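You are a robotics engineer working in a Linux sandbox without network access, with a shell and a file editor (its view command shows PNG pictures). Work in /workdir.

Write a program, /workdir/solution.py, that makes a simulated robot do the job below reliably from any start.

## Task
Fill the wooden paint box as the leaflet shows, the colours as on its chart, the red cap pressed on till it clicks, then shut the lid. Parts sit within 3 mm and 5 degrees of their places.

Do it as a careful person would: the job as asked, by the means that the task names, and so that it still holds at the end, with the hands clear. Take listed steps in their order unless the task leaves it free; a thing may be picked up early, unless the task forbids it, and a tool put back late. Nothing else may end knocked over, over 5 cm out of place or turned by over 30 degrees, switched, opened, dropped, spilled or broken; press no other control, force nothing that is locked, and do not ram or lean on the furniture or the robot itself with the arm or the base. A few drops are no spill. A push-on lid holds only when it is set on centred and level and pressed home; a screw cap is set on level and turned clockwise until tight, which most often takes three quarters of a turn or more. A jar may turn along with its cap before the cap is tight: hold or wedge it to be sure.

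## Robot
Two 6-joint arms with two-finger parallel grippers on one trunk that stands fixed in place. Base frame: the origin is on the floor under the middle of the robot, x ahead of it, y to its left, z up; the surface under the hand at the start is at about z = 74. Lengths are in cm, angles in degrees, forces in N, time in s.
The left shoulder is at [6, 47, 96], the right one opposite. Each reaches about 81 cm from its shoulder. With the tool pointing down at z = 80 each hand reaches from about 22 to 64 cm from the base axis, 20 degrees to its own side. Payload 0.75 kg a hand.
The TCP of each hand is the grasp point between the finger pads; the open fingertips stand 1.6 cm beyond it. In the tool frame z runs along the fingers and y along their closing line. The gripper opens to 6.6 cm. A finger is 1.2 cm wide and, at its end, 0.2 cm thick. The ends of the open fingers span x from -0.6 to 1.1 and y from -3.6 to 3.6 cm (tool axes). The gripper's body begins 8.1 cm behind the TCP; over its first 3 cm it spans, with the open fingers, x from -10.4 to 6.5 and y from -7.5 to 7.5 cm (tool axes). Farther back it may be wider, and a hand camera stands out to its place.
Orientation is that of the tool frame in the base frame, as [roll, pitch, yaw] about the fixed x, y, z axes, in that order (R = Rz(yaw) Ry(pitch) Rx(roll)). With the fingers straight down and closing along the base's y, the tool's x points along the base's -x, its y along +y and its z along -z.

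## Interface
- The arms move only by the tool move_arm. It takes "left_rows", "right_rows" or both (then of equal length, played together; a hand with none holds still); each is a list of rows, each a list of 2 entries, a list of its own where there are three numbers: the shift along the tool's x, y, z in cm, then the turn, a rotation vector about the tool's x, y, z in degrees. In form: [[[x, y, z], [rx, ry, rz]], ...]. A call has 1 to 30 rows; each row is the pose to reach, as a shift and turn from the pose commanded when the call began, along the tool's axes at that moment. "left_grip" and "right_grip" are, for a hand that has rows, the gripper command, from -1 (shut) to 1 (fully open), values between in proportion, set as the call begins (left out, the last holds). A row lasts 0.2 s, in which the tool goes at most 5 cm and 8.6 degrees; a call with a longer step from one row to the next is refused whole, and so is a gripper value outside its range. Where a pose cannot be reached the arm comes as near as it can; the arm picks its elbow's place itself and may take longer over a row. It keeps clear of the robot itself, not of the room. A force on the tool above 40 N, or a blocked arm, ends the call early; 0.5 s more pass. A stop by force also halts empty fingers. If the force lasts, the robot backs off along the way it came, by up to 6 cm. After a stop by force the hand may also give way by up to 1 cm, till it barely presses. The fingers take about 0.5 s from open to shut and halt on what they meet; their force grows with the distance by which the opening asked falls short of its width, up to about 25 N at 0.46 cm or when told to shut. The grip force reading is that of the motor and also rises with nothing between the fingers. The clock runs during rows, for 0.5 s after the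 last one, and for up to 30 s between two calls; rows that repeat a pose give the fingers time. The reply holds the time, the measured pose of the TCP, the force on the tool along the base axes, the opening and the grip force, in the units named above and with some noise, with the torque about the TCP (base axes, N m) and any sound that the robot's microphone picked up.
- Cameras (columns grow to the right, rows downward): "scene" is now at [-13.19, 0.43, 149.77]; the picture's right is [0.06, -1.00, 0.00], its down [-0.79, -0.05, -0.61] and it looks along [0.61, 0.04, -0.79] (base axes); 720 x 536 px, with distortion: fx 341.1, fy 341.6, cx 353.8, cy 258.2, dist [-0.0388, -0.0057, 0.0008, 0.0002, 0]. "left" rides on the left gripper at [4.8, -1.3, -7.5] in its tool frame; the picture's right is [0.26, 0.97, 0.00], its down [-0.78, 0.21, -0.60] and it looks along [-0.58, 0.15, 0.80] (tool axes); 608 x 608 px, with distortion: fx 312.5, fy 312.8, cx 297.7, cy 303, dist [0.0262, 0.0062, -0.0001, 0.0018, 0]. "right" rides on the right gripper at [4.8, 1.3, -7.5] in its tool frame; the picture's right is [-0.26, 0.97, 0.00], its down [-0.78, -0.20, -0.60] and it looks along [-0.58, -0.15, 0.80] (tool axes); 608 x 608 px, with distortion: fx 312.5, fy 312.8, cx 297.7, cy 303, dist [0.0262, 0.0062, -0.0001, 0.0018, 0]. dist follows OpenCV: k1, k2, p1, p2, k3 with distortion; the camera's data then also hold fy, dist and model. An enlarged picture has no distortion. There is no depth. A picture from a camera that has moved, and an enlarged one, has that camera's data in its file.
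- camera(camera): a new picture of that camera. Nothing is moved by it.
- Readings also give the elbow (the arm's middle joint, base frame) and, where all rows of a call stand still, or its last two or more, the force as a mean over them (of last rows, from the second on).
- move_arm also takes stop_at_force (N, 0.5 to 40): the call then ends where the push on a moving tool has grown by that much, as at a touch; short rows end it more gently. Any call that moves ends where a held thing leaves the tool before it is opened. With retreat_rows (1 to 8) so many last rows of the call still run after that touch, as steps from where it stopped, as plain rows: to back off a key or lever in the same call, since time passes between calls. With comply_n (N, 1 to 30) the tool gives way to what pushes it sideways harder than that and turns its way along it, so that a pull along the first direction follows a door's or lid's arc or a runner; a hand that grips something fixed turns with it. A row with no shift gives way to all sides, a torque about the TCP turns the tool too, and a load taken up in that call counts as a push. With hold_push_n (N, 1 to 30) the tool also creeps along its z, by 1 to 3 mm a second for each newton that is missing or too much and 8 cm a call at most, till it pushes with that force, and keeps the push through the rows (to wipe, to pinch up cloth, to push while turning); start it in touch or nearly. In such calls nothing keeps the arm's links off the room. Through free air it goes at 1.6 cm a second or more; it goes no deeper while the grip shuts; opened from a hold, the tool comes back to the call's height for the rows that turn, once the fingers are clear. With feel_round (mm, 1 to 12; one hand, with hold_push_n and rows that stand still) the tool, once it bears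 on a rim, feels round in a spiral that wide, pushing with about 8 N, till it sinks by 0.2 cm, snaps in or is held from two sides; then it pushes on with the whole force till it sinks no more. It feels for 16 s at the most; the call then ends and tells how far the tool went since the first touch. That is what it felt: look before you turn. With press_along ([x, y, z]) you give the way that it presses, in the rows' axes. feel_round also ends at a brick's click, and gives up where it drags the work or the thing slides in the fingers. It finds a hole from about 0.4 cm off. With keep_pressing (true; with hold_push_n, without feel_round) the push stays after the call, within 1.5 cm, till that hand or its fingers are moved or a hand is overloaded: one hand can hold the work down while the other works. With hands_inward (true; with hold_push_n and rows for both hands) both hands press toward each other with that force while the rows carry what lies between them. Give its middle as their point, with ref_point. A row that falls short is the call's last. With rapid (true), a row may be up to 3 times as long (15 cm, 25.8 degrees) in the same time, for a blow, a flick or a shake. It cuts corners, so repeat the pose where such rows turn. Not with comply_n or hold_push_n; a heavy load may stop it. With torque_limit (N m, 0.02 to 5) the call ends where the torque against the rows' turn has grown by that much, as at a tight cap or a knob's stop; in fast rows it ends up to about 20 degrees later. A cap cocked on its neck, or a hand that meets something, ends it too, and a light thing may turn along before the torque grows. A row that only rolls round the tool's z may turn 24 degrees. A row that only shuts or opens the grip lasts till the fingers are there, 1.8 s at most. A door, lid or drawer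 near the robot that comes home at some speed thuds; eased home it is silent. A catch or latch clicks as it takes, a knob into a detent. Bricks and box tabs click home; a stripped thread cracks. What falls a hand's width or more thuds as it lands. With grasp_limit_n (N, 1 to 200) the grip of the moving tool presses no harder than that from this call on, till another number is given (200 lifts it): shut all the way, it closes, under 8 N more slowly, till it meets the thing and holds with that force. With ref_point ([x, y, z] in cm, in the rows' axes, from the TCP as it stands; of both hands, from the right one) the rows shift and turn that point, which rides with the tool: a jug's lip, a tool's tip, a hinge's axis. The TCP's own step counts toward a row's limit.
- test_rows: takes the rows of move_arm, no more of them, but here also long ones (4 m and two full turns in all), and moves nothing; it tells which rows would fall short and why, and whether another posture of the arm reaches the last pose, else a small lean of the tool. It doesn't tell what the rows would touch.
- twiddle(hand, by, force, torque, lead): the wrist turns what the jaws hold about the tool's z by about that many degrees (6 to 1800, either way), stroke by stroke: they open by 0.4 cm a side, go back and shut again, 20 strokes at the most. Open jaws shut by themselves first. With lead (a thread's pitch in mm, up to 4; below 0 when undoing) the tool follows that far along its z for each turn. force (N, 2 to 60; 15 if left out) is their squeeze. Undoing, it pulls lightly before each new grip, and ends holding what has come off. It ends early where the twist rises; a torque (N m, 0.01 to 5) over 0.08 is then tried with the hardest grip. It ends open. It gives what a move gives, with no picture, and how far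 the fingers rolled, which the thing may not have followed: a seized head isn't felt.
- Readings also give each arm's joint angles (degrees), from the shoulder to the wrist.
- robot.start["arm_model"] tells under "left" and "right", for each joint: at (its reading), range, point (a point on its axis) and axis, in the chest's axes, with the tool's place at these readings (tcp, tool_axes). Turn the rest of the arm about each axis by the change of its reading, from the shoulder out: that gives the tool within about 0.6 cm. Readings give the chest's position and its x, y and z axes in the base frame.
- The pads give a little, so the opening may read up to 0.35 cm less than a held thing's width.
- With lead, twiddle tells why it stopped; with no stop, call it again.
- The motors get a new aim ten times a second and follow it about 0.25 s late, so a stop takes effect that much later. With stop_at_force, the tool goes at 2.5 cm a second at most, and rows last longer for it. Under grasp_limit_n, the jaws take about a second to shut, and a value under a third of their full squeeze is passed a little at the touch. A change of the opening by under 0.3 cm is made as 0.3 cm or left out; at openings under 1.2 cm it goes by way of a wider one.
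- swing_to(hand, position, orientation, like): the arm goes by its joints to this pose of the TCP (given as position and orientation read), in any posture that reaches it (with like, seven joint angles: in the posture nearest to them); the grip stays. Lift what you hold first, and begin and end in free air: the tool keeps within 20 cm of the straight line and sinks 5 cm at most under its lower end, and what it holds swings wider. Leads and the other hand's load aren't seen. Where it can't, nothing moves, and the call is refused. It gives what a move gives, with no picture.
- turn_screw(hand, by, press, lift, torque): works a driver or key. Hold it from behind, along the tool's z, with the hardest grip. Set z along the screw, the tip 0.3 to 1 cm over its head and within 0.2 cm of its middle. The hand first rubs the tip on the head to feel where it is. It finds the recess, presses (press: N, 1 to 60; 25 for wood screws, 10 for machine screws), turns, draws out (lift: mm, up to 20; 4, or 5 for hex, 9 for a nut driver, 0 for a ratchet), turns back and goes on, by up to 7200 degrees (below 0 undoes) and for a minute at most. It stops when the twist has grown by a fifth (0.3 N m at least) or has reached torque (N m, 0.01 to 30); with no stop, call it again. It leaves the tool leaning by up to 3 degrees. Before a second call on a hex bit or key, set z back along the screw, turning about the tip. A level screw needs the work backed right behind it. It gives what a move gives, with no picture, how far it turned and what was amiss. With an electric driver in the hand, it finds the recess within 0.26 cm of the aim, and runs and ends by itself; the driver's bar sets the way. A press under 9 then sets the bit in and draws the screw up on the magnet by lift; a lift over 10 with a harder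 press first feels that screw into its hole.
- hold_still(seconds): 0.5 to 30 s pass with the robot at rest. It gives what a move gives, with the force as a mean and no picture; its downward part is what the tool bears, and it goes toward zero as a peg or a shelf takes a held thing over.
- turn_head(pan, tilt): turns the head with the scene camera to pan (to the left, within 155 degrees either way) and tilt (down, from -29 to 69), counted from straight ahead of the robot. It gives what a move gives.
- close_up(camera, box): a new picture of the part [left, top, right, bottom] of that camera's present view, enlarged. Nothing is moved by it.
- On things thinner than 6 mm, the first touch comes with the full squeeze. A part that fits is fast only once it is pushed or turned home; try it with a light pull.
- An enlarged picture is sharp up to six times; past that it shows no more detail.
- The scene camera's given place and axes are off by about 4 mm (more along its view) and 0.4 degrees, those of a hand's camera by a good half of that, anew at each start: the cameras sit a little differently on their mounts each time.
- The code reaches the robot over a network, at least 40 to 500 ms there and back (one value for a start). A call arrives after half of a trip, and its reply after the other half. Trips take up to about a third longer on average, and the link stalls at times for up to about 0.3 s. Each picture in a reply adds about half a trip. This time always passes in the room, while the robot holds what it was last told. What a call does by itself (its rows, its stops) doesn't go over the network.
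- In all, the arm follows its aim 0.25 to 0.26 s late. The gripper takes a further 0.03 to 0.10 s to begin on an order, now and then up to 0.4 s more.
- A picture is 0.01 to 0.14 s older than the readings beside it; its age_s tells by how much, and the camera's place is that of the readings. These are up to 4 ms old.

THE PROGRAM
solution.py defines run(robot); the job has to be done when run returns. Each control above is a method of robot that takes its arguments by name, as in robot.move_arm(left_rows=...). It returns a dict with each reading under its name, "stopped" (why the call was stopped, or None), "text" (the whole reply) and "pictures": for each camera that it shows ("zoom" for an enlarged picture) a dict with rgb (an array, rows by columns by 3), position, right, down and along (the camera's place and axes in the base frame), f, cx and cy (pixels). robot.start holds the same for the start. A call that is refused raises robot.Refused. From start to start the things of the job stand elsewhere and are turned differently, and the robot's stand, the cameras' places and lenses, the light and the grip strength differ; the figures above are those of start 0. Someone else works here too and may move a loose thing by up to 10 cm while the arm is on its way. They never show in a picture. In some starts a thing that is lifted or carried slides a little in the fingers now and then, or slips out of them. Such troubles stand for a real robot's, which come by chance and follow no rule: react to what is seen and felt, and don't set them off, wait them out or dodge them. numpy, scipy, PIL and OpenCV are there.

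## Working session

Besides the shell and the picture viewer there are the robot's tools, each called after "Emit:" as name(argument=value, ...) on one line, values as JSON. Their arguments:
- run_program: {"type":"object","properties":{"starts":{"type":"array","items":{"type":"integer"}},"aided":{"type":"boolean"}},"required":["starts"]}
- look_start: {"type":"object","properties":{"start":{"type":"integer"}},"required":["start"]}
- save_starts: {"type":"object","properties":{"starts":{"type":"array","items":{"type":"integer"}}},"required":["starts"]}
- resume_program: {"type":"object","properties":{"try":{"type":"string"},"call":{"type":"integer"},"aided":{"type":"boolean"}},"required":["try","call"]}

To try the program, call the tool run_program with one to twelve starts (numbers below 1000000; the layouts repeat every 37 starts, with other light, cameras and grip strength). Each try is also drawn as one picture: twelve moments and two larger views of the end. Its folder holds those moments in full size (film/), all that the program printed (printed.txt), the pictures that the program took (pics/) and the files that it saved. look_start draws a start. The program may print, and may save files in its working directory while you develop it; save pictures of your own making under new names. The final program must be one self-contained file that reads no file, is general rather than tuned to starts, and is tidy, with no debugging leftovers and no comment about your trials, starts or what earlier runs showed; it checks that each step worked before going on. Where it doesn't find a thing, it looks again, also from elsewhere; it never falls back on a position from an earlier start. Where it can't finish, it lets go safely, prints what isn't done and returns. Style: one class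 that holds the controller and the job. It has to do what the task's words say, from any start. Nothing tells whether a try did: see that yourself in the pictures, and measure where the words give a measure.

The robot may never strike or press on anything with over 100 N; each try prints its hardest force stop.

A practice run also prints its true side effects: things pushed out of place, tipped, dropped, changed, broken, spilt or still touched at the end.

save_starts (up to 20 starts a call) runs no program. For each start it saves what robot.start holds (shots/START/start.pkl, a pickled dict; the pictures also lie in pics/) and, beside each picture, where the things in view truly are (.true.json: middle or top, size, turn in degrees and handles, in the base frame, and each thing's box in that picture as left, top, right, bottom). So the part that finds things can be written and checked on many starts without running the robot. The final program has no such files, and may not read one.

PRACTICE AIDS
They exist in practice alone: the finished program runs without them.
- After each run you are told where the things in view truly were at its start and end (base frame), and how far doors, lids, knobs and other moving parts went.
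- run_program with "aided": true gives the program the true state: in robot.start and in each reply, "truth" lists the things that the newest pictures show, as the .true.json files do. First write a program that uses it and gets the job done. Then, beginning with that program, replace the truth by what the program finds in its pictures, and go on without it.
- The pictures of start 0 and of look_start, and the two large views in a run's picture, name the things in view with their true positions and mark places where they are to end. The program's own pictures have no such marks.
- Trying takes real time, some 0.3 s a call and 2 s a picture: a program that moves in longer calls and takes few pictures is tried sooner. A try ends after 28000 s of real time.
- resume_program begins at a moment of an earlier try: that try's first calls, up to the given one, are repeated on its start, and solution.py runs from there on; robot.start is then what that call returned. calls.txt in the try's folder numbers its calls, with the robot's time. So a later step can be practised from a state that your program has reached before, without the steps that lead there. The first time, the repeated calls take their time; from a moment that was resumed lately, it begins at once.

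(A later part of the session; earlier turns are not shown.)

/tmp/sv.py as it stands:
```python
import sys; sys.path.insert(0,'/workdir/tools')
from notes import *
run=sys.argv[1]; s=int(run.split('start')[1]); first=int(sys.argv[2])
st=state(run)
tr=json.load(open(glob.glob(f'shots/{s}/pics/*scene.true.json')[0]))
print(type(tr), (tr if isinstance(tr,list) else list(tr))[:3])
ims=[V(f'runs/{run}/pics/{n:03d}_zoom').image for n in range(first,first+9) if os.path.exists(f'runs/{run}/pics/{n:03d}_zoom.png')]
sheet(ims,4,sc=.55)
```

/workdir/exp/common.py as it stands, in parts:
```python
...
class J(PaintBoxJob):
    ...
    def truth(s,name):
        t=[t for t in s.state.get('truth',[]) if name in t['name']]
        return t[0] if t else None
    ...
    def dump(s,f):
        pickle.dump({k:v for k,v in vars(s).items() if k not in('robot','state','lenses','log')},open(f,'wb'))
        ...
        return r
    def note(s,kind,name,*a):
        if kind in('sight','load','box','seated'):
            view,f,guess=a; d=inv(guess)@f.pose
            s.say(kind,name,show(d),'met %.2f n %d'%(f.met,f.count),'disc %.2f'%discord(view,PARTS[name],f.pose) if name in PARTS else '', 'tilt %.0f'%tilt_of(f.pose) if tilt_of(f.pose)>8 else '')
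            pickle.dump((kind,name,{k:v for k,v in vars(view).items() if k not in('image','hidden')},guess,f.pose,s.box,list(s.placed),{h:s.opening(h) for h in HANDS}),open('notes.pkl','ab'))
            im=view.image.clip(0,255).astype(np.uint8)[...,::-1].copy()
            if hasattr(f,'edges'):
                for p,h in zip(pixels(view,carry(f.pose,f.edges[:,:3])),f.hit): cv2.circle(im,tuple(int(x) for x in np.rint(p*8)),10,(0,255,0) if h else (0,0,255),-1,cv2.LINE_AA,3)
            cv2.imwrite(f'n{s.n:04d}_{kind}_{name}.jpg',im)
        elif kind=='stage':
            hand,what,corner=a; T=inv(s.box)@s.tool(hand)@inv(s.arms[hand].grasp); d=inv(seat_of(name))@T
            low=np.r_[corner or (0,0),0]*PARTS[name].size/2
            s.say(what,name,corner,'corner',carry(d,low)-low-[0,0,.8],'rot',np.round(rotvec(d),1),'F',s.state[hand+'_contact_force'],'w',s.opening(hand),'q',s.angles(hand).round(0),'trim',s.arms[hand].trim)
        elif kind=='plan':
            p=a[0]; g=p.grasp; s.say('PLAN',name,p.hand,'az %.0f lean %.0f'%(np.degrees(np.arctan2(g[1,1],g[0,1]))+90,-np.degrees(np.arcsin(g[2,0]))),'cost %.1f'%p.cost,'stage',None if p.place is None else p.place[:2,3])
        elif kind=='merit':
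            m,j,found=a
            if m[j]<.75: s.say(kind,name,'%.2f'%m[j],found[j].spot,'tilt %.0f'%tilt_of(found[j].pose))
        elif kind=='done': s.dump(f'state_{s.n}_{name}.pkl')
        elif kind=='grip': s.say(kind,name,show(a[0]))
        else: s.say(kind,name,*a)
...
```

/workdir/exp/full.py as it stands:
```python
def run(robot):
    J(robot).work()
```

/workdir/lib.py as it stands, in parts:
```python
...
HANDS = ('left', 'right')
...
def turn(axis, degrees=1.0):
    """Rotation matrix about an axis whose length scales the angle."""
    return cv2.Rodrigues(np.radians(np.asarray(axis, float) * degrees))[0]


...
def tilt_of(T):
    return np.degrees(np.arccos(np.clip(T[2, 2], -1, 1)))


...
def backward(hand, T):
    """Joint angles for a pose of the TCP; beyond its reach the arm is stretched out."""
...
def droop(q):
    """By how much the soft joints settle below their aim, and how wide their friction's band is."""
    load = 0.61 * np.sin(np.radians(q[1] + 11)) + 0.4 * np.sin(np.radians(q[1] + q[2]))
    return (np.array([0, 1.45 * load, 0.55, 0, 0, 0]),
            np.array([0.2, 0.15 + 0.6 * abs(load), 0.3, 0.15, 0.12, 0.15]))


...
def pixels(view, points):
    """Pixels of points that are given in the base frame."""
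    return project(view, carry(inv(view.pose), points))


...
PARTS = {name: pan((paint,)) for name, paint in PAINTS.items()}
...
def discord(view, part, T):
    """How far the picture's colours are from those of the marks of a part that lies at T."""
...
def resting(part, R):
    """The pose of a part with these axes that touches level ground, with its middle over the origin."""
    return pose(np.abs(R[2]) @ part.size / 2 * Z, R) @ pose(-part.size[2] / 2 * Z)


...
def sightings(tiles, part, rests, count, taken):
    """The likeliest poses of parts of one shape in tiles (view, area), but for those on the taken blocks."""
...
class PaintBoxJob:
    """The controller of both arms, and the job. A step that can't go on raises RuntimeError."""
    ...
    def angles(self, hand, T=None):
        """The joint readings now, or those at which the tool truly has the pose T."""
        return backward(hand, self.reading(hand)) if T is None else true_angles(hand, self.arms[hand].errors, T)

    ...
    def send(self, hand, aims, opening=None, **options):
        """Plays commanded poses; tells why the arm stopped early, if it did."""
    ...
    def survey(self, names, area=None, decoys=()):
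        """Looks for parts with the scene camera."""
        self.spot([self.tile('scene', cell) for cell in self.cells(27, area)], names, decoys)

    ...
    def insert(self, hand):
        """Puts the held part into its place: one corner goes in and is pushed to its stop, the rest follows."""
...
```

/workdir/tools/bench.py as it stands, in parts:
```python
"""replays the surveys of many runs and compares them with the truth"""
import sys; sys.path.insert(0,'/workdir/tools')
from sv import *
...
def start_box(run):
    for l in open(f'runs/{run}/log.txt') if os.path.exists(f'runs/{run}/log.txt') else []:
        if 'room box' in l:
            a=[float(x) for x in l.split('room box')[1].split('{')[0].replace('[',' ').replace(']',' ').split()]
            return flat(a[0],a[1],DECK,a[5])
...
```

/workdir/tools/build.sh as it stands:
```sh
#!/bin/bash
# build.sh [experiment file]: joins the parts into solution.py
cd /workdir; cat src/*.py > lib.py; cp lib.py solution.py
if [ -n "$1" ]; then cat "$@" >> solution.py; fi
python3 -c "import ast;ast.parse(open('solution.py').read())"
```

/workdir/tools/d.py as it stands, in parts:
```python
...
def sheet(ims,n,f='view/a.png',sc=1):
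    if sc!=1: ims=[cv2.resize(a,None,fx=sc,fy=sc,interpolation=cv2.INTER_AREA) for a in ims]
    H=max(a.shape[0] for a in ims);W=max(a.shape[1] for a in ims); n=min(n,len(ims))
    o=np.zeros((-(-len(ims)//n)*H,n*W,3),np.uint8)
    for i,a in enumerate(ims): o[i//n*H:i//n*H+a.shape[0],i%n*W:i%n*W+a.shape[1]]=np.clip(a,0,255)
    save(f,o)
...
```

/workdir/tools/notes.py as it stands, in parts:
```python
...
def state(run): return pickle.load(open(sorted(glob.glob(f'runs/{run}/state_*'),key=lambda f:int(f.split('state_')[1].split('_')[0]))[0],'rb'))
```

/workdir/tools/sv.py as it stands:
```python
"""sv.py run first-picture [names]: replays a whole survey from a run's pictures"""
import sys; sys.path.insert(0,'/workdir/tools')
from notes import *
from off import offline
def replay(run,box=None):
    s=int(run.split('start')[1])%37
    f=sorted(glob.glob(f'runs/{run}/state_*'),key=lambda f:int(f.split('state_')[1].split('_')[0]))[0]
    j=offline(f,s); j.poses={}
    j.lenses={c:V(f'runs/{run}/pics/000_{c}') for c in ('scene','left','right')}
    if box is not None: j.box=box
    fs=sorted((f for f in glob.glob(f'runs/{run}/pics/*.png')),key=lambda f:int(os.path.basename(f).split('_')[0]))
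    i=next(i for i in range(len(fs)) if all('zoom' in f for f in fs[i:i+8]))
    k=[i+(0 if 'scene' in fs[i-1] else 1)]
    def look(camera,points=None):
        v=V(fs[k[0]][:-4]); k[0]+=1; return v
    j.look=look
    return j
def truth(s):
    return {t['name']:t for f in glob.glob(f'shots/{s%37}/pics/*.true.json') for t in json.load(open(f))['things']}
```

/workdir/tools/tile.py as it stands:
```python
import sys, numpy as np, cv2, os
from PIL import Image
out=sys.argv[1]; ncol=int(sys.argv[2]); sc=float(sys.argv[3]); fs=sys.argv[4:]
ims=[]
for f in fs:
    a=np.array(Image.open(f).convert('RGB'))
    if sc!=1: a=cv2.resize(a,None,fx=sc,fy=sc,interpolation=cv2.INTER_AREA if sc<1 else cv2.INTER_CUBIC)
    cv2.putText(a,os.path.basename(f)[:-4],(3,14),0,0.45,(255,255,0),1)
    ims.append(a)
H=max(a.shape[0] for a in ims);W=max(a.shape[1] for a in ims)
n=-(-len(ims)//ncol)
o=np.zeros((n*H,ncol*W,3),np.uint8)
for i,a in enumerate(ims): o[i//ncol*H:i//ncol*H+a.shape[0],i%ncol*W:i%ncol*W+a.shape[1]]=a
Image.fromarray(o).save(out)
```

```bash
cd /workdir; grep -E "ERR|FAIL|PLAN|corner|survey|merit" runs/026_start33/log.txt | cut -c1-210
```

```text
 115.1 #60 merit yellow -0.32 [ 54.91 -22.74  75.34] tilt 0
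 115.1 #60 merit orange 0.62 [62.89 26.97 75.28] tilt 0
 115.1 #60 merit purple 0.72 [58.36 32.41 75.32] tilt 0
 115.1 #60 merit vial 0.38 [ 61.95 -24.88  75.38] tilt 0
 115.1 #60 merit pad 0.14 [43.86 47.3  75.41] tilt 0
 115.1 #60 merit yellow 0.54 [44.78 20.7  75.31] tilt 0
 115.1 #60 merit orange 0.62 [62.89 26.97 75.28] tilt 0
 115.1 #60 merit vial 0.38 [ 61.95 -24.88  75.38] tilt 0
 115.1 #60 survey missing ['vial']
 235.2 #120 survey missing []
 235.2 #120 PLAN teal left az 270 lean 7 cost 1.1 stage None
 266.1 #136 over teal (1, -1) corner [-0.24  0.27  0.39] rot [ 6.   9.6 -0. ] F [-13.5, 9.6, 1.9] w 2.28 q [ 40.  52.  59. -12.  61.  31.] trim [-0.25  0.18 -0.33  0.09  0.05 -0.24]
 267.8 #137 down teal (1, -1) corner [-0.1   0.44 -0.16] rot [ 6.5  9.2 -0.3] F [1.5, -2.3, 2.5] w 2.28 q [ 40.  53.  59. -12.  59.  30.] trim [-0.25  0.18 -0.33  0.09  0.05 -0.24]
 269.9 #139 settled teal (1, -1) corner [-0.31  0.25 -0.37] rot [ 6.   9.5 -0.2] F [3.2, -4.0, -0.7] w 2.28 q [ 40.  53.  59. -12.  60.  30.] trim [-0.21  0.21 -0.39 -0.04  0.31  0.04]
 271.4 #140 pushed teal (1, -1) corner [ 0.02 -0.08 -0.41] rot [5.6 9.1 0.6] F [16.3, -10.6, -4.7] w 2.28 q [ 40.  53.  60. -11.  60.  31.] trim [-0.21  0.21 -0.39 -0.04  0.31  0.04]
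 274.2 #141 seat teal (1, -1) corner [ 0.13 -0.21 -0.78] rot [-0.5  0.1  0.2] F [-13.6, 7.4, 4.3] w 2.28 q [36. 55. 55.  2. 63. 21.] trim [-0.21  0.21 -0.39 -0.04  0.31  0.04]
 281.0 #147 PLAN brown left az 90 lean -15 cost 1.7 stage None
 311.8 #165 over brown (-1, -1) corner [0.38 0.12 0.24] rot [ 5.9 -9.5 -0. ] F [-6.4, 6.1, 3.3] w 2.28 q [  44.   48.   71.    1.   38. -148.] trim [ 0.    0.34 -0.5  -0.03 -0.04  0.08]
 313.3 #166 down brown (-1, -1) corner [ 0.49  0.34 -0.39] rot [ 5.9 -9.6 -0. ] F [-9.0, 9.4, 3.6] w 2.28 q [  44.   49.   71.    1.   38. -148.] trim [ 0.    0.34 -0.5  -0.03 -0.04  0.08]
 316.5 #169 settled brown (-1, -1) corner [ 0.39  0.4  -0.38] rot [ 6.1 -9.4 -0. ] F [11.6, -10.3, -4.1] w 2.28 q [  44.   49.   71.    1.   37. -147.] trim [-0.15 -0.16  0.3   0.33 -0.33 -0.24]
 317.9 #170 pushed brown (-1, -1) corner [ 0.05 -0.08 -0.29] rot [ 6.3 -9.7 -0.2] F [11.0, -12.5, -6.5] w 2.28 q [  44.   47.   73.    1.   36. -148.] trim [-0.15 -0.16  0.3   0.33 -0.33 -0.24]
 320.7 #171 seat brown (-1, -1) corner [-0.04 -0.17 -0.87] rot [-0.5 -0.2  0.1] F [-5.8, 6.7, 6.9] w 2.28 q [  46.   55.   57.   -5.   55. -144.] trim [-0.15 -0.16  0.3   0.33 -0.33 -0.24]
 327.5 #177 PLAN grey left az 90 lean -15 cost 4.5 stage None
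 354.0 #194 over grey (1, -1) corner [-0.25  0.18  0.28] rot [ 5.9  9.7 -0.1] F [-11.8, 14.2, 2.7] w 2.28 q [  52.   59.   47.  -19.   64. -136.] trim [-0.13  0.13 -0.25  0.02 -0.04  0.01]
 355.6 #195 down grey (1, -1) corner [-0.19  0.19 -0.27] rot [5.9 9.5 0. ] F [-6.8, 8.8, 2.4] w 2.28 q [  52.   60.   47.  -19.   63. -135.] trim [-0.13  0.13 -0.25  0.02 -0.04  0.01]
 358.9 #198 settled grey (1, -1) corner [-0.37  0.32 -0.1 ] rot [5.8 9.6 0.4] F [-9.3, 12.3, 2.4] w 2.28 q [  52.   60.   47.  -19.   64. -135.] trim [-0.12  0.13  0.25 -0.19 -0.5  -0.05]
 360.4 #199 pushed grey (1, -1) corner [ 0.14 -0.01 -0.56] rot [6.  8.6 0. ] F [16.4, -15.2, -3.6] w 2.28 q [  53.   60.   49.  -19.   62. -135.] trim [-0.12  0.13  0.25 -0.19 -0.5  -0.05]
 363.2 #200 seat grey (1, -1) corner [ 0.23 -0.   -0.81] rot [-0.4 -0.1  0.1] F [-12.2, 13.4, 5.7] w 2.28 q [  49.   60.   47.   -6.   62. -143.] trim [-0.12  0.13  0.25 -0.19 -0.5  -0.05]
 371.5 #206 PLAN blue left az 90 lean -30 cost 6.8 stage None
 396.2 #222 over blue (-1, -1) corner [0.33 0.48 0.47] rot [ 6.5 -9.7  0.4] F [-3.0, 2.9, 1.8] w 2.28 q [  49.   58.   56.  -19.   32. -126.] trim [-0.08  0.24 -0.23  0.04 -0.11  0.07]
 397.9 #223 down blue (-1, -1) corner [ 0.36  0.31 -0.39] rot [ 5.9 -9.6  0.3] F [-9.2, 9.7, 5.7] w 2.28 q [  49.   59.   56.  -19.   32. -127.] trim [-0.08  0.24 -0.23  0.04 -0.11  0.07]
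 401.0 #226 settled blue (-1, -1) corner [ 0.36  0.32 -0.41] rot [ 6.  -9.8  0.3] F [11.4, -14.6, -5.2] w 2.28 q [  49.   58.   56.  -19.   32. -126.] trim [-0.1  -0.18  0.4   0.   -0.3  -0.07]
 402.4 #227 pushed blue (-1, -1) corner [ 0.05 -0.17 -0.44] rot [ 6.1 -9.5 -0.4] F [12.6, -17.1, -6.1] w 2.28 q [  49.   57.   59.  -20.   30. -126.] trim [-0.1  -0.18  0.4   0.   -0.3  -0.07]
 405.3 #228 seat blue (-1, -1) corner [-0.06 -0.3  -0.77] rot [-0.8 -0.4  0. ] F [-10.2, 13.9, 6.7] w 2.28 q [  51.   66.   40.  -17.   51. -134.] trim [-0.1  -0.18  0.4   0.   -0.3  -0.07]
```

```bash
cd /workdir; python3 - <<'E'
s=open('exp/common.py').read()
s=s.replace("""    def note(s,kind""","""    def send(s,hand,aims,opening=None,**o):
        q0=s.angles(hand); a0=backward(hand,s.arms[hand].aim)
        try: return PaintBoxJob.send(s,hand,aims,opening,**o)
        finally:
            import sys
            f=sys._getframe(1); who=[]
            for _ in range(4): who.append(f.f_code.co_name); f=f.f_back
            pickle.dump((s.n,hand,who,q0,a0,[backward(hand,T) for T in aims[-4:]],s.angles(hand),s.arms[hand].load,s.state[hand+'_contact_force']),open('moves.pkl','ab'))
    def note(s,kind""")
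open('exp/common.py','w').write(s)
E
tools/build.sh exp/common.py exp/full.py
```

```text
(no output)
```

Emit:
run_program(starts=[60,49])

```text
start 60: the program ran to its end; ended at 1761 s after 849 calls; force stops 0; side effects: none; picture: runs/027_start60/film.png
truly, at the start (base frame, cm): wooden paint box middle [49.1, -6.3, 74.8], turned -73.0 degrees; yellow paint pan middle [32.2, 16.2, 75.2], turned -92.0 degrees; orange paint pan middle [45.8, 22.1, 75.2], turned 159.0 degrees; red paint pan middle [46.0, 16.2, 75.2], turned -88.0 degrees; pink paint pan middle [32.2, 22.0, 75.2], turned -93.0 degrees; purple paint pan middle [46.0, 27.8, 75.2], turned -95.0 degrees; blue paint pan middle [44.6, 34.5, 74.8], turned -70.0 degrees; teal paint pan middle [30.7, 34.1, 74.8], turned -3.0 degrees; green paint pan middle [39.1, 16.2, 75.2], turned -90.0 degrees; beige paint pan middle [52.9, 16.2, 75.2], turned -86.0 degrees; brown paint pan middle [52.8, 28.8, 75.2], turned -12.0 degrees; grey paint pan middle [38.8, 26.5, 75.2], turned 134.0 degrees; black paint pan middle [26.2, 29.1, 74.8], turned -7.0 degrees; mixing dish middle [43.5, -40.5, 75.6], turned 101.0 degrees; lifting pad middle [25.7, -31.0, 75.3], turned -171.0 degrees; water pot middle [35.1, -44.9, 75.5], turned -146.0 degrees
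truly, at the end (base frame, cm): wooden paint box middle [36.2, -2.5, 74.8], turned -127.0 degrees; yellow paint pan middle [46.5, 3.9, 75.7], turned 53.0 degrees; orange paint pan middle [44.8, 1.6, 75.7], turned -127.0 degrees; red paint pan middle [43.0, -0.7, 75.7], turned -127.0 degrees; pink paint pan middle [41.3, -3.0, 75.7], turned 53.0 degrees; purple paint pan middle [39.6, -5.4, 75.7], turned 53.0 degrees; blue paint pan middle [37.8, -7.8, 75.7], turned 53.0 degrees; teal paint pan middle [42.3, 7.1, 75.7], turned -127.0 degrees; green paint pan middle [40.5, 4.8, 75.7], turned 53.0 degrees; beige paint pan middle [38.9, 2.4, 75.7], turned -127.0 degrees; brown paint pan middle [37.1, 0.0, 75.7], turned -127.0 degrees; grey paint pan middle [35.3, -2.2, 75.7], turned -127.0 degrees; black paint pan middle [33.6, -4.6, 75.7], turned 54.0 degrees; mixing dish middle [34.3, -12.5, 75.7], turned -126.0 degrees; lifting pad middle [28.8, -10.9, 75.8], turned -127.0 degrees; water pot middle [35.1, -44.9, 75.5], turned -146.0 degrees
Trying again: the brown does not go into its place.
Trying again: the pot is not where it was.
Trying again: the pot is not where it was.
Trying again: the pot is not where it was.
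Trying again: no hold was found for the pot.
Trying again: the pot is not where it was.
Trying again: the pot is not where it was.
Trying again: the pot is not where it was.
Trying again: the pot is not where it was.
Left for now: the pot could not be put in.
Trying again: the pot is not where it was.
Trying again: the pot is not where it was.
Trying again: the pot is not where it was.
Trying again: the pot is not where it was.
Trying again: the pot is not where it was.
Trying again: the pot is not where it was.
Trying again: the pot is not where it was.
Trying again: the pot is not where it was.
Left for now: the pot could not be put in.
Trying again: no hold was found for the brush.
Trying again: no hold was found for the brush.
Trying again: no hold was found for the brush.
Trying again: no hold was found for the brush.
Trying again: no hold was found for the brush.
Trying again: no hold was found for the brush.
Trying again: no hold was found for the brush.
Trying again: no hold was found for the brush.
Left for now: the brush could not be put in.
Not done: putting in the pot, putting in the cap, putting in the brush, hearing the cap click, shutting the lid.

start 49: the program ran to its end; ended at 994 s after 667 calls; force stops 0; side effects: none; picture: runs/027_start49/film.png
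truly, at the start (base frame, cm): wooden paint box middle [57.7, -1.9, 74.8], turned 173.0 degrees; yellow paint pan middle [43.1, 20.4, 75.2], turned -91.0 degrees; orange paint pan middle [63.7, 26.5, 75.2], turned -89.0 degrees; red paint pan middle [56.9, 20.6, 75.2], turned -87.0 degrees; pink paint pan middle [41.9, 26.0, 75.2], turned 170.0 degrees; purple paint pan middle [56.7, 32.2, 75.2], turned -94.0 degrees; blue paint pan middle [59.0, 39.4, 74.8], turned 6.0 degrees; teal paint pan middle [65.7, 34.1, 75.2], turned 169.0 degrees; green paint pan middle [50.0, 20.5, 75.2], turned -89.0 degrees; beige paint pan middle [63.8, 20.7, 75.2], turned -85.0 degrees; brown paint pan middle [49.8, 32.1, 75.2], turned -88.0 degrees; grey paint pan middle [56.8, 26.4, 75.2], turned -82.0 degrees; black paint pan middle [42.9, 32.0, 75.2], turned -93.0 degrees; mixing dish middle [51.0, -28.0, 75.6], turned 99.0 degrees; lifting pad middle [57.3, -43.8, 74.9], turned -30.0 degrees; water pot middle [58.3, -36.2, 75.8], turned -115.0 degrees
truly, at the end (base frame, cm): wooden paint box middle [42.7, 0.8, 74.8], turned -125.0 degrees
The paint box is filled and shut.
```

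```bash
cd /workdir; for s in 60 49; do echo == $s; cat runs/027_start$s/printed.txt | tail -5; grep -E "ERR|FAIL|survey|STOP|stage \[" runs/027_start$s/log.txt | cut -c1-210; grep -c "over " runs/027_start$s/log.txt; done
```

```text
== 60
Trying again: no hold was found for the brush.
Trying again: no hold was found for the brush.
Trying again: no hold was found for the brush.
Left for now: the brush could not be put in.
Not done: putting in the pot, putting in the cap, putting in the brush, hearing the cap click, shutting the lid.
 122.7 #61 survey missing []
 190.8 #83 survey missing []
 696.2 #403 ERR brown the brown does not go into its place
 859.0 #503 ERR pot the pot is not where it was
 864.1 #514 PLAN pot left az 270 lean -75 cost 25.6 stage [27.81  7.22]
 893.5 #517 ERR pot the pot is not where it was
 900.0 #520 PLAN pot left az 90 lean 60 cost 30.0 stage [55.47  7.71]
 918.3 #523 ERR pot the pot is not where it was
 924.2 #526 ERR pot no hold was found for the pot
 924.2 #528 PLAN pot right az 90 lean 60 cost 30.0 stage [ 52.08 -14.06]
 957.5 #532 ERR pot the pot is not where it was
 964.7 #535 PLAN pot right az 90 lean 60 cost 27.3 stage [ 54.32 -14.02]
 986.7 #539 ERR pot the pot is not where it was
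 993.8 #542 PLAN pot left az 270 lean -75 cost 51.7 stage [25.83  8.22]
1014.1 #546 ERR pot the pot is not where it was
1023.8 #558 PLAN pot right az 60 lean 60 cost 40.0 stage [ 46.51 -14.  ]
1055.8 #562 ERR pot the pot is not where it was
1055.8 #562 PLAN pad right az 0 lean -90 cost 38.4 stage [25.86  7.56]
1319.3 #707 PLAN pot right az 240 lean -60 cost 33.2 stage [ 47.42 -19.05]
1338.9 #710 ERR pot the pot is not where it was
1346.0 #721 PLAN pot left az 270 lean -68 cost 25.1 stage [28.29  7.03]
1372.2 #724 ERR pot the pot is not where it was
1378.5 #735 PLAN pot right az 270 lean -68 cost 37.1 stage [ 53.32 -18.34]
1409.2 #739 ERR pot the pot is not where it was
1416.6 #750 PLAN pot left az 60 lean 68 cost 51.2 stage [ 27.63 -19.83]
1443.6 #753 ERR pot the pot is not where it was
1469.8 #767 PLAN pot left az 90 lean 82 cost 54.0 stage [28.22  9.45]
1487.2 #770 ERR pot the pot is not where it was
1493.2 #773 PLAN pot right az 60 lean 68 cost 40.0 stage [ 53.79 -17.82]
1516.0 #777 ERR pot the pot is not where it was
1523.4 #788 PLAN pot right az 90 lean 68 cost 33.8 stage [ 52.31 -14.79]
1559.8 #792 ERR pot the pot is not where it was
1599.2 #806 ERR pot the pot is not where it was
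1599.2 #806 ERR brush no hold was found for the brush
1620.4 #812 ERR brush no hold was found for the brush
1641.7 #818 ERR brush no hold was found for the brush
1662.5 #824 ERR brush no hold was found for the brush
1683.5 #830 ERR brush no hold was found for the brush
1706.4 #836 ERR brush no hold was found for the brush
1729.5 #842 ERR brush no hold was found for the brush
1751.7 #848 ERR brush no hold was found for the brush
20
== 49
The paint box is filled and shut.
 107.3 #61 survey missing []
 204.1 #107 survey missing []
20
```

```bash
cd /workdir; grep -E "pot|goals|got|room|brush" runs/027_start60/log.txt | cut -c1-330 | head -40; ls runs/027_start60 | grep -E "pot|state"|tr '\n' ' '; python3 tools/tile.py view/a.png 3 .8 $(ls runs/027_start60/*sight_pot.jpg | head -3)
```

```text
  10.3 #6 room box [48.82 -5.95 75.7 ] [  0.    0.  -73.4] {'front': np.float64(24.666666666666686), 'right': np.float64(-23.28360120815678), 'left': np.float64(12.716398791843474)}
 122.7 #61 merit brush 0.64 [ 53.86 -33.94  75.13] tilt 0
 122.7 #61 merit pot 0.33 [38.4  13.7  75.45] tilt 0
 122.7 #61 merit brush 0.64 [ 53.86 -33.94  75.13] tilt 0
 122.7 #61 merit pot 0.53 [ 34.44 -44.04  76.06] tilt 90
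 122.7 #61 goals box [(np.float64(8.5), array([37., -3.]), -95), (np.float64(7.5), array([37. , -3.5]), -110), (np.float64(7.5), array([37. , -3.6]), -125)]
 190.8 #83 got box [36.87 -3.57 75.7 ] [  -0.    -0.  -125.2] [37.   -3.64 75.7 ] [  -0.   -0. -125.]
 845.2 #499 PLAN pot right az -60 lean 45 cost 6.9 stage None
 859.0 #503 sight pot [-0.59  0.2   0.68] [ 0.5 -0.2 -0. ] met 0.31 n 125 disc 0.11 tilt 90
 859.0 #503 ERR pot the pot is not where it was
 864.1 #506 merit pot -0.00 [ 23.14 -32.89  75.47] tilt 0
 864.1 #506 merit pot 0.30 [ 45.52 -31.07  76.07] tilt 90
 864.1 #514 merit pot 0.32 [28.05 14.69 75.49] tilt 0
 864.1 #514 merit pot 0.58 [41.66 13.57 76.16] tilt 100
 864.1 #514 PLAN pot left az 270 lean -75 cost 25.6 stage [27.81  7.22]
 893.5 #517 sight pot [ 0.24 -0.72  0.3 ] [21.  -0.   0.1] met 0.44 n 155 disc 0.07 tilt 122
 893.5 #517 ERR pot the pot is not where it was
 900.0 #520 merit pot 0.25 [32.09 14.66 75.46] tilt 0
 900.0 #520 merit pot 0.48 [30.99 13.75 76.16] tilt 101
 900.0 #520 PLAN pot left az 90 lean 60 cost 30.0 stage [55.47  7.71]
 918.3 #523 sight pot [-0.1  -0.01  0.1 ] [-1.3 -0.2  0. ] met 0.34 n 105 disc 0.05 tilt 99
 918.3 #523 ERR pot the pot is not where it was
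 924.2 #526 merit pot 0.29 [28.   14.69 75.51] tilt 0
 924.2 #526 merit pot 0.50 [33.61  4.49 75.7 ] tilt 154
 924.2 #526 ERR pot no hold was found for the pot
 924.2 #528 merit pot 0.35 [28.03 14.67 75.51] tilt 0
 924.2 #528 merit pot 0.45 [45.06 13.32 76.08] tilt 90
 924.2 #528 PLAN pot right az 90 lean 60 cost 30.0 stage [ 52.08 -14.06]
 957.5 #532 sight pot [ 0.2  -0.62 -0.25] [ 1.1 -0.6 -0. ] met 0.37 n 128 disc 0.06 tilt 91
 957.5 #532 ERR pot the pot is not where it was
 964.7 #535 merit pot 0.19 [52.95 14.26 75.5 ] tilt 0
 964.7 #535 merit pot 0.52 [33.55 13.73 76.05] tilt 101
 964.7 #535 PLAN pot right az 90 lean 60 cost 27.3 stage [ 54.32 -14.02]
 986.7 #539 sight pot [-1.23 -2.42  0.  ] [-3.6 -0.   0. ] met 0.42 n 149 disc 0.02 tilt 97
 986.7 #539 ERR pot the pot is not where it was
 993.8 #542 merit pot 0.30 [28.02 14.67 75.5 ] tilt 0
 993.8 #542 merit pot 0.52 [33.52  4.97 75.55] tilt 148
 993.8 #542 PLAN pot left az 270 lean -75 cost 51.7 stage [25.83  8.22]
1014.1 #546 sight pot [-0.43  0.83 -0.67] [-0.1 -0.6 -0. ] met 0.30 n 81 disc 0.18 tilt 147
1014.1 #546 ERR pot the pot is not where it was
n0503_sight_pot.jpg n0517_sight_pot.jpg n0523_sight_pot.jpg n0532_sight_pot.jpg n0539_sight_pot.jpg n0546_sight_pot.jpg n0562_sight_pot.jpg n0710_sight_pot.jpg n0724_sight_pot.jpg n0739_sight_pot.jpg n0753_sight_pot.jpg n0770_sight_pot.jpg n0777_sight_pot.jpg n0792_sight_pot.jpg n0806_sight_pot.jpg state_111_yellow.pkl state_142_orange.pkl state_168_red.pkl state_197_pink.pkl state_228_purple.pkl state_259_blue.pkl state_289_teal.pkl state_316_green.pkl state_357_beige.pkl state_443_brown.pkl state_469_grey.pkl state_499_black.pkl state_562_pot.pkl state_617_pad.pkl state_645_dish.pkl state_673_vial.pkl state_704_brush.pkl state_806_pot.pkl state_83_ready.pkl state_848_brush.pkl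 
```

```bash
cd /workdir; cat > /tmp/a.py <<'E'
import sys; sys.path.insert(0,'/workdir/tools')
from bench import *
run='027_start60'
j=replay(run,start_box(run)); T=[]
j.spot=lambda tiles,*a:T.extend(tiles)
j.survey(['pot']); v=T[0][0]
c=pixels(v,np.array([34.5,-44.3,75.5])).astype(int)
a=cv2.resize(v.image[c[1]-70:c[1]+70,c[0]-70:c[0]+70],(608,608),interpolation=cv2.INTER_CUBIC)
b=cv2.imread(f'runs/{run}/n0503_sight_pot.jpg')[...,::-1]
sheet([a,b],2)
E
python3 /tmp/a.py
```

```text
(no output)
```

View /workdir/view/a.png

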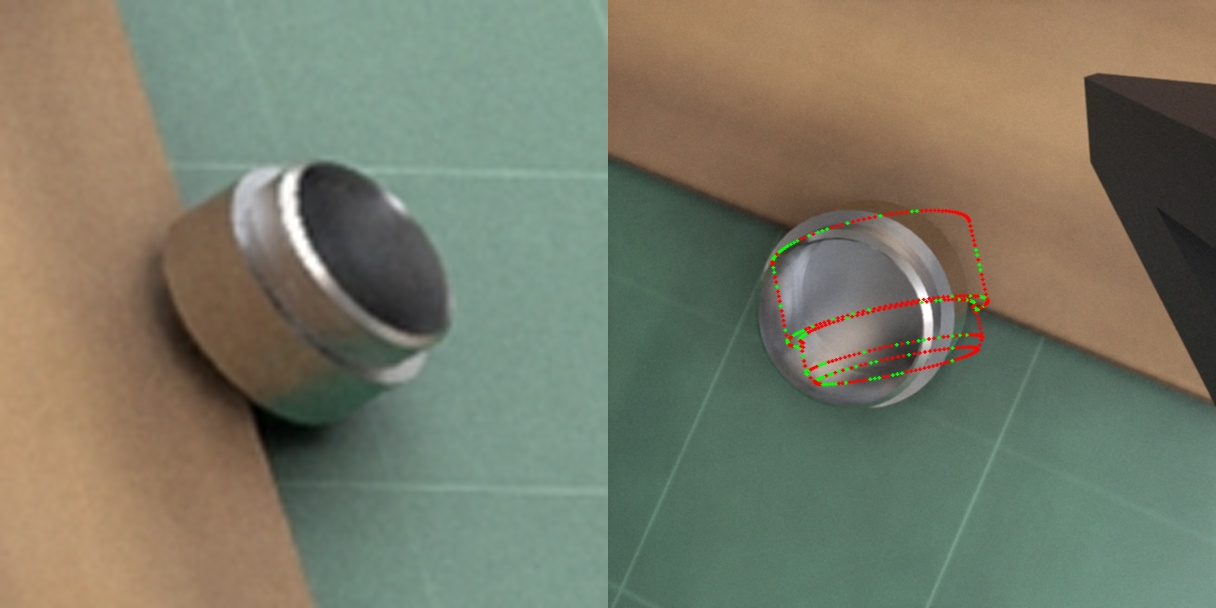

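```bash
cd /workdir; cat > /tmp/a.py <<'E'
import sys; sys.path.insert(0,'/workdir/tools')
from bench import *
for run,name,xy in (('027_start60','pot',(34.5,-44.3)),('024_start2','pot',None),('025_start43','pot',None),('024_start22','pad',None),('025_start38','cap',(32,-28.8))):
    j=replay(run,start_box(run)); T=[]
    j.spot=lambda tiles,*a:T.extend(tiles)
    j.survey(['pot']); part=PARTS[name]
    if xy is None: xy=[t for k,t in truth(int(run.split('start')[1])).items() if k.endswith(name)][0]['centre'][:2]
    v=[v for v,a in T if a[0]<xy[0]<a[1] and a[2]<xy[1]<a[3]][0]
    print(run,name)
    for tilt in (0,15,22,30,40):
        rest=resting(part,turn(X,tilt))
        f=sightings([(v,(xy[0]-3,xy[0]+3,xy[1]-3,xy[1]+3))],part,[rest],1,[])[0]
        print('  ',tilt,'score %.2f met %.2f disc %.2f tilt %.0f'%(f.score,f.met,discord(v,part,f.pose),tilt_of(f.pose)),f.spot)
E
python3 /tmp/a.py
```

```text
027_start60 pot
   0 score 0.10 met 0.77 disc 0.07 tilt 25 [ 34.87 -44.46  75.44]
   15 score 0.16 met 0.76 disc 0.07 tilt 26 [ 34.7  -44.29  75.71]
   22 score 0.17 met 0.70 disc 0.07 tilt 22 [ 34.56 -44.23  76.01]
   30 score 0.17 met 0.76 disc 0.06 tilt 26 [ 34.46 -44.07  76.09]
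   40 score 0.13 met 0.28 disc 0.04 tilt 40 [ 32.36 -41.6   76.34]
024_start2 pot
   0 score 0.14 met 0.83 disc 0.07 tilt 22 [ 50.39 -40.45  75.54]
   15 score 0.19 met 0.83 disc 0.06 tilt 22 [ 50.09 -40.25  75.89]
   22 score 0.20 met 0.84 disc 0.07 tilt 22 [ 49.99 -40.19  76.01]
   30 score 0.19 met 0.83 disc 0.08 tilt 22 [ 49.82 -40.07  76.21]
   40 score 0.12 met 0.80 disc 0.08 tilt 22 [ 49.65 -39.96  76.4 ]
025_start43 pot
   0 score 0.14 met 0.81 disc 0.07 tilt 21 [ 40.38 -34.76  75.51]
   15 score 0.19 met 0.80 disc 0.03 tilt 21 [ 40.09 -34.57  75.89]
   22 score 0.20 met 0.79 disc 0.06 tilt 22 [ 40.03 -34.53  75.97]
   30 score 0.17 met 0.79 disc 0.07 tilt 22 [ 39.89 -34.44  76.16]
   40 score 0.13 met 0.38 disc 0.11 tilt 40 [ 39.8  -34.36  76.31]
024_start22 pad
   0 score 0.22 met 0.87 disc 0.09 tilt 27 [ 32.23 -37.6   75.53]
   15 score 0.24 met 0.69 disc 0.07 tilt 15 [ 31.86 -37.31  75.88]
   22 score 0.24 met 0.54 disc 0.07 tilt 22 [ 31.81 -37.34  76.07]
   30 score 0.22 met 0.91 disc 0.09 tilt 29 [ 31.68 -37.15  76.44]
   40 score 0.27 met 0.63 disc 0.08 tilt 43 [ 31.56 -37.56  76.7 ]
025_start38 cap
   0 score 0.16 met 0.72 disc 0.11 tilt 25 [ 32.5  -29.09  75.04]
   15 score 0.23 met 0.82 disc 0.11 tilt 23 [ 32.14 -28.85  75.63]
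   22 score 0.25 met 0.82 disc 0.11 tilt 23 [ 32.07 -28.82  75.76]
   30 score 0.25 met 0.82 disc 0.10 tilt 23 [ 32.02 -28.78  75.85]
   40 score 0.25 met 0.73 disc 0.11 tilt 25 [ 32.02 -28.77  75.88]
```

```bash
cd /workdir; grep -E "brush" runs/027_start60/log.txt | cut -c1-200 | sed -n 3,24p;  grep -E "snug" runs/027_start60/log.txt | grep "#706" | cut -c1-150;  grep -E "snug" runs/027_start49/log.txt | tail -17| cut -c1-150; python3 tools/tile.py view/a.png 2 1 runs/027_start60/n0704_seated_brush.jpg runs/027_start60/n0706_seated_brush.jpg
```

```text
1257.3 #673 PLAN brush right az 0 lean 7 cost 1.6 stage None
1268.4 #676 sight brush [-0.29 -0.58  0.72] [ 0.  -0.4  0.6] met 0.80 n 171 disc 0.05 
1272.0 #679 sight brush [ 0.03 -0.01  0.04] [-0. -0.  0.] met 0.78 n 165 disc 0.07 
1279.2 #685 grip brush [0.19 0.15 0.  ] [-0.4  0.1 -0.1]
1294.3 #691 load brush [0.04 0.01 0.03] [ 0.  -1.3 -0.5] met 0.70 n 97 disc 0.10 
1297.3 #693 over brush (1, -1) corner [-0.31  0.09  0.24] rot [0.2 2.8 0. ] F [5.5, 9.4, -0.4] w 1.02 q [62. 52. 62. -3. 52. 10.] trim [ 0.09  0.    0.06  0.24 -0.09  0.03]
1299.1 #694 down brush (1, -1) corner [-0.24 -0.1  -0.73] rot [-0.3  2.7 -0.1] F [-6.3, -11.1, 2.8] w 1.02 q [62. 53. 63. -2. 51. 10.] trim [ 0.09  0.    0.06  0.24 -0.09  0.03]
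1301.2 #696 settled brush (1, -1) corner [-0.31 -0.02 -0.73] rot [-0.1  2.9 -0. ] F [6.5, 10.0, -1.0] w 1.02 q [62. 53. 63. -3. 51. 10.] trim [ 0.11  0.04  0.08  0.08 -0.21  0.08]
1302.5 #697 pushed brush (1, -1) corner [ 0.36 -0.04 -0.82] rot [-0.   2.7 -0.1] F [10.0, 15.4, -4.5] w 1.02 q [62. 52. 65. -3. 50. 11.] trim [ 0.11  0.04  0.08  0.08 -0.21  0.08]
1305.3 #698 seat brush (1, -1) corner [ 0.3  -0.18 -0.72] rot [ 0.  -0.7 -0.2] F [-8.4, -15.6, 6.9] w 1.02 q [62. 55. 59. -2. 56. 10.] trim [ 0.11  0.04  0.08  0.08 -0.21  0.08]
1312.4 #704 seated brush [0.18 0.03 0.03] [-0.  -0.  -0.2] met 0.79 n 172 disc 0.08 
1312.4 #704 snug brush snug 0.79 loose 0.58 discord 0.10 [ 0.11 -0.05  0.43] [ 0.   4.6 -0.7]
1319.3 #707 seated brush [ 0.07 -0.17 -0.04] [0.  3.6 0.5] met 0.65 n 100 disc 0.24 
1319.3 #707 snug brush snug 0.52 loose 0.65 discord 0.13 [ 0.07 -0.17 -0.04] [0.  3.6 0.5]
1599.2 #806 ERR brush no hold was found for the brush
1607.6 #809 merit brush 0.67 [34.34  4.49 75.06] tilt 0
1607.6 #809 merit brush 0.67 [34.34  4.49 75.06] tilt 0
1607.6 #809 PLAN brush left az 0 lean -0 cost 5.0 stage None
1620.4 #812 sight brush [-0.34  0.2  -0.51] [-0.   0.5 -0.1] met 0.77 n 165 disc 0.05 
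1620.4 #812 ERR brush no hold was found for the brush
1628.6 #815 merit brush 0.68 [34.35  4.48 75.06] tilt 0
1628.6 #815 merit brush 0.68 [34.35  4.48 75.06] tilt 0
 944.5 #644 snug yellow snug 0.87 loose 0.86 discord 0.17 [-0.07  0.08  0.08] [ 0.6  0.4 -0. ]
 944.5 #644 snug orange snug 0.92 loose 0.87 discord 0.12 [-0.03  0.12  0.09] [ 0.7  0.3 -0.1]
 944.5 #644 snug red snug 0.92 loose 0.85 discord 0.15 [-0.03  0.11  0.08] [0.3 0.5 0.2]
 944.5 #644 snug pink snug 0.93 loose 0.94 discord 0.12 [-0.05  0.08  0.08] [0.5 1.2 0. ]
 944.5 #644 snug purple snug 0.98 loose 0.98 discord 0.16 [-0.04  0.08  0.07] [ 0.5  0.7 -0.5]
 944.5 #644 snug blue snug 0.97 loose 0.97 discord 0.19 [0.01 0.1  0.05] [0.7 0.4 0.3]
 944.5 #644 snug teal snug 0.88 loose 0.88 discord 0.21 [-0.06  0.07  0.06] [ 0.6  0.3 -0.2]
 944.5 #644 snug green snug 0.88 loose 0.85 discord 0.11 [-0.11  0.04  0.07] [ 0.5  0.3 -0.2]
 944.5 #644 snug beige snug 0.94 loose 0.96 discord 0.10 [-0.04  0.08  0.07] [ 0.7  0.9 -0. ]
 944.5 #644 snug brown snug 0.90 loose 0.87 discord 0.14 [-0.02  0.11  0.07] [ 0.7  0.1 -0.4]
 944.5 #644 snug grey snug 0.96 loose 0.97 discord 0.11 [-0.08  0.08  0.07] [0.5 0.6 0. ]
 944.5 #644 snug black snug 0.96 loose 0.95 discord 0.15 [-0.04  0.06  0.05] [0.6 0.7 0.3]
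 944.5 #644 snug pad snug 0.81 loose 0.89 discord 0.06 [0.   0.11 0.06] [ 1.5 -0.4 -0.7]
 944.5 #644 snug dish snug 0.83 loose 0.84 discord 0.08 [0.01 0.04 0.18] [0.  0.5 0.6]
 944.5 #644 snug cap snug 0.76 loose 0.93 discord 0.12 [ 0.03 -0.02  0.1 ] [ 1.9  0.6 -0. ]
 944.5 #644 snug vial snug 0.88 loose 0.87 discord 0.04 [-0.1   0.02  0.27] [ 0.   0.4 -0.1]
 944.5 #644 snug brush snug 0.79 loose 0.71 discord 0.07 [-0.09  0.1   0.1 ] [-0.   1.7 -0.8]Traceback (most recent call last):
  File "/workdir/tools/tile.py", line 6, in <module>
    a=np.array(Image.open(f).convert('RGB'))
               ~~~~~~~~~~^^^
    fp = builtins.open(filename, "rb")
FileNotFoundError: [Errno 2] No such file or directory: 'runs/027_start60/n0706_seated_brush.jpg'
```

```bash
cd /workdir; grep -E "brown" runs/027_start60/log.txt | grep -E "PLAN|corner|load" | cut -c1-190 | sed 's/ F \[.*\] w/ w/' | head -24; grep -B0 -E "^ *[0-9.]+ #[0-9]+ box box" runs/027_start60/log.txt | awk '{split($2,a,"#"); if (a[2]>370 && a[2]<403) print}'
```

```text
 629.7 #357 PLAN brown left az 180 lean 7 cost 1.5 stage None
 653.6 #371 load brown [0.03 0.01 0.08] [0.  0.2 0.2] met 0.92 n 278 disc 0.18 tilt 11
 656.4 #373 over brown (-1, -1) corner [0.19 0.31 0.27] rot [ 5.9 -9.5  0.1] w 3.68 q [ 49.  49.  67.  23.  60. -76.] trim [ 0.11  0.01 -0.04  0.22 -0.09 -0.15]
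 657.8 #374 down brown (-1, -1) corner [ 0.29  0.43 -0.28] rot [ 6.1 -9.6 -0. ] w 3.68 q [ 49.  49.  67.  23.  59. -76.] trim [ 0.11  0.01 -0.04  0.22 -0.09 -0.15]
 660.8 #377 settled brown (-1, -1) corner [ 0.27  0.22 -0.46] rot [ 5.9 -9.6  0.2] w 3.68 q [ 49.  49.  67.  23.  59. -76.] trim [ 0.17 -0.24  0.17  0.21  0.08 -0.15]
 662.1 #378 pushed brown (-1, -1) corner [-0.32 -0.22 -0.29] rot [ 6.  -9.  -0.8] w 3.68 q [ 49.  48.  69.  22.  58. -77.] trim [ 0.17 -0.24  0.17  0.21  0.08 -0.15]
 664.9 #379 seat brown (-1, -1) corner [-0.22  0.16 -0.22] rot [ 0.4  0.7 -0.2] w 3.68 q [ 52.  56.  53.  12.  73. -66.] trim [ 0.17 -0.24  0.17  0.21  0.08 -0.15]
 667.6 #382 load brown [-0.01  0.04  0.01] [-0.   0.1 -0.2] met 0.87 n 267 disc 0.17 
 671.7 #385 over brown (-1, -1) corner [0.35 0.15 0.14] rot [ 5.8 -9.5 -0.2] w 3.68 q [ 49.  48.  68.  23.  59. -76.] trim [-0.14 -0.28  0.1   0.23 -0.11 -0.02]
 673.1 #386 down brown (-1, -1) corner [ 0.4   0.3  -0.09] rot [ 6.1 -9.6 -0. ] w 3.68 q [ 49.  49.  68.  23.  58. -76.] trim [-0.14 -0.28  0.1   0.23 -0.11 -0.02]
 675.1 #388 settled brown (-1, -1) corner [ 0.33  0.27 -0.28] rot [ 5.9 -9.5 -0.1] w 3.68 q [ 49.  49.  67.  23.  59. -76.] trim [-0.21 -0.21  0.14  0.23 -0.25 -0.08]
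 676.5 #389 pushed brown (-1, -1) corner [ 0.11  0.05 -0.34] rot [ 6.3 -9.4 -0.1] w 3.68 q [ 49.  48.  69.  23.  58. -77.] trim [-0.21 -0.21  0.14  0.23 -0.25 -0.08]
 679.2 #390 seat brown (-1, -1) corner [-0.44  0.25 -0.15] rot [ 0.4  0.7 -0.2] w 3.68 q [ 51.  55.  54.  12.  73. -66.] trim [-0.21 -0.21  0.14  0.23 -0.25 -0.08]
 681.9 #393 load brown [-0.   -0.05  0.  ] [ 0.2 -0.1  0.2] met 0.79 n 240 disc 0.15 
 686.1 #396 over brown (-1, -1) corner [0.46 0.33 0.29] rot [ 6.  -9.7 -0.2] w 3.68 q [ 49.  49.  67.  23.  60. -76.] trim [-0.18 -0.66  0.77  0.15 -0.41 -0.2 ]
 687.7 #397 down brown (-1, -1) corner [ 0.26  0.27 -0.11] rot [ 6.2 -9.5  0.1] w 3.68 q [ 49.  49.  67.  23.  59. -76.] trim [-0.18 -0.66  0.77  0.15 -0.41 -0.2 ]
 690.6 #400 settled brown (-1, -1) corner [ 0.26  0.24 -0.13] rot [ 6.1 -9.5  0. ] w 3.68 q [ 49.  49.  67.  23.  59. -76.] trim [-0.17 -0.12  0.27  0.28 -0.32 -0.3 ]
 692.0 #401 pushed brown (-1, -1) corner [-0.31 -0.02 -0.24] rot [ 6.4 -8.9 -0.7] w 3.68 q [ 49.  48.  69.  23.  58. -77.] trim [-0.17 -0.12  0.27  0.28 -0.32 -0.3 ]
 694.8 #402 seat brown (-1, -1) corner [-0.41  0.22 -0.15] rot [ 0.5  0.9 -0.5] w 3.68 q [ 52.  56.  53.  12.  73. -67.] trim [-0.17 -0.12  0.27  0.28 -0.32 -0.3 ]
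 703.8 #407 load brown [ 0.03 -0.   -0.04] [-0.3 -0.2 -0.2] met 0.62 n 192 disc 0.15 
 716.5 #415 PLAN brown left az 180 lean 7 cost 1.5 stage None
 745.5 #431 load brown [0.12 0.06 0.03] [0.4 0.  0. ] met 0.86 n 265 disc 0.20 tilt 11
 747.2 #432 over brown (-1, -1) corner [0.42 0.29 0.33] rot [ 6.  -9.3  0. ] w 3.68 q [ 49.  48.  67.  23.  60. -76.] trim [-0.1  -0.03  0.11  0.15 -0.06 -0.21]
 748.8 #433 down brown (-1, -1) corner [0.47 0.37 0.02] rot [ 6.1 -9.4 -0.4] w 3.68 q [ 49.  49.  67.  23.  60. -76.] trim [-0.1  -0.03  0.11  0.15 -0.06 -0.21]
 653.6 #371 box box [ 0.01 -0.12 -0.04] [-0.5  0.7 -0.4] met 0.95 n 953  
 667.6 #382 box box [-0.01  0.01 -0.02] [ 0.1 -0.1 -0. ] met 0.95 n 932  
 681.9 #393 box box [ 0.   -0.02 -0.  ] [-0.  -0.1 -0.1] met 0.95 n 892  
```

```bash
cd /workdir; cat > tools/fr.py <<'E'
import sys; sys.path.insert(0,'/workdir/tools')
from d import *
def moves(run):
    out=[]; f=open(f'runs/{run}/moves.pkl','rb')
    while True:
        try: out.append(pickle.load(f))
        except EOFError: return out
E
cat > /tmp/a.py <<'E'
import sys; sys.path.insert(0,'/workdir/tools')
from fr import *
for run in sys.argv[1:]:
  M=moves(run)
  for hand in HANDS:
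    R=[]
    for n,h,who,q0,a0,aims,q,load,F in M:
        if h==hand and 'settle' in who[:3]:
            sag,band=droop(q); R.append((q-q0,aims[-1]-q+sag,band,q,aims[-1]-a0))
    d,off,band,Q,da=[np.array(x) for x in zip(*R)]
    print(run,hand,len(R))
    for j in range(6):
        s=''
        for sg in (1,-1):
            k=sg*d[:,j]>.05
            r=off[k,j]-sg*band[k,j]
            s+=' | %+d n %3d band %.2f res mean %+.2f sd %.2f'%(sg,k.sum(),band[k,j].mean(),r.mean(),r.std())
        k=np.abs(d[:,j])<.03
        print('  j',j,s,' | stuck n',k.sum(),'max off/band',np.percentile(np.abs(off[k,j])/band[k,j],[50,90,100]))
E
python3 /tmp/a.py 027_start60 027_start49
```

```text
027_start60 left 118
  j 0  | +1 n  14 band 0.20 res mean +0.03 sd 0.22 | -1 n  24 band 0.20 res mean -0.16 sd 0.12  | stuck n 63 max off/band [1.21 2.2  3.01]
  j 1  | +1 n  63 band 0.65 res mean -0.06 sd 0.41 | -1 n  15 band 0.69 res mean -0.13 sd 0.63  | stuck n 23 max off/band [0.95 1.42 1.61]
  j 2  | +1 n  49 band 0.30 res mean +0.20 sd 0.42 | -1 n  37 band 0.30 res mean +0.13 sd 0.39  | stuck n 18 max off/band [1.19 3.01 3.48]
  j 3  | +1 n  58 band 0.15 res mean +0.08 sd 0.27 | -1 n  33 band 0.15 res mean +0.18 sd 0.23  | stuck n 15 max off/band [1.68 2.53 3.09]
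  j 4  | +1 n  39 band 0.12 res mean -0.22 sd 0.29 | -1 n  61 band 0.12 res mean -0.05 sd 0.27  | stuck n 13 max off/band [2.57 4.64 4.86]
  j 5  | +1 n  31 band 0.15 res mean -0.09 sd 0.23 | -1 n  56 band 0.15 res mean -0.07 sd 0.31  | stuck n 17 max off/band [1.66 2.57 3.4 ]
027_start60 right 28
  j 0  | +1 n   4 band 0.20 res mean -0.27 sd 0.27 | -1 n   7 band 0.20 res mean +0.05 sd 0.17  | stuck n 12 max off/band [1.73 2.15 2.38]
  j 1  | +1 n  14 band 0.61 res mean -0.07 sd 0.33 | -1 n   4 band 0.59 res mean +0.44 sd 0.55  | stuck n 9 max off/band [0.41 0.81 1.38]
  j 2  | +1 n  14 band 0.30 res mean +0.04 sd 0.39 | -1 n   8 band 0.30 res mean -0.08 sd 0.48  | stuck n 3 max off/band [2.81 3.01 3.06]
  j 3  | +1 n   9 band 0.15 res mean -0.25 sd 0.25 | -1 n  12 band 0.15 res mean +0.15 sd 0.23  | stuck n 5 max off/band [2.23 2.74 2.76]Traceback (most recent call last):
  File "/tmp/a.py", line 19, in <module>
    print('  j',j,s,' | stuck n',k.sum(),'max off/band',np.percentile(np.abs(off[k,j])/band[k,j],[50,90,100]))
                                                        ~~~~~~~~~~~~~^^^^^^^^^^^^^^^^^^^^^^^^^^^^^^^^^^^^^^^^
    return _quantile_unchecked(
        a, q, axis, out, overwrite_input, method, keepdims, weights)
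    return _ureduce(a,
                    func=_quantile_ureduce_func,
    ...<5 lines>...
                    overwrite_input=overwrite_input,
                    method=method)
    r = func(a, **kwargs)
    result = _quantile(arr,
                       quantiles=q,
    ...<2 lines>...
                       out=out,
                       weights=wgt)
    slices_having_nans = np.isnan(arr[-1, ...])
                                  ~~~^^^^^^^^^
IndexError: index -1 is out of bounds for axis 0 with size 0
```

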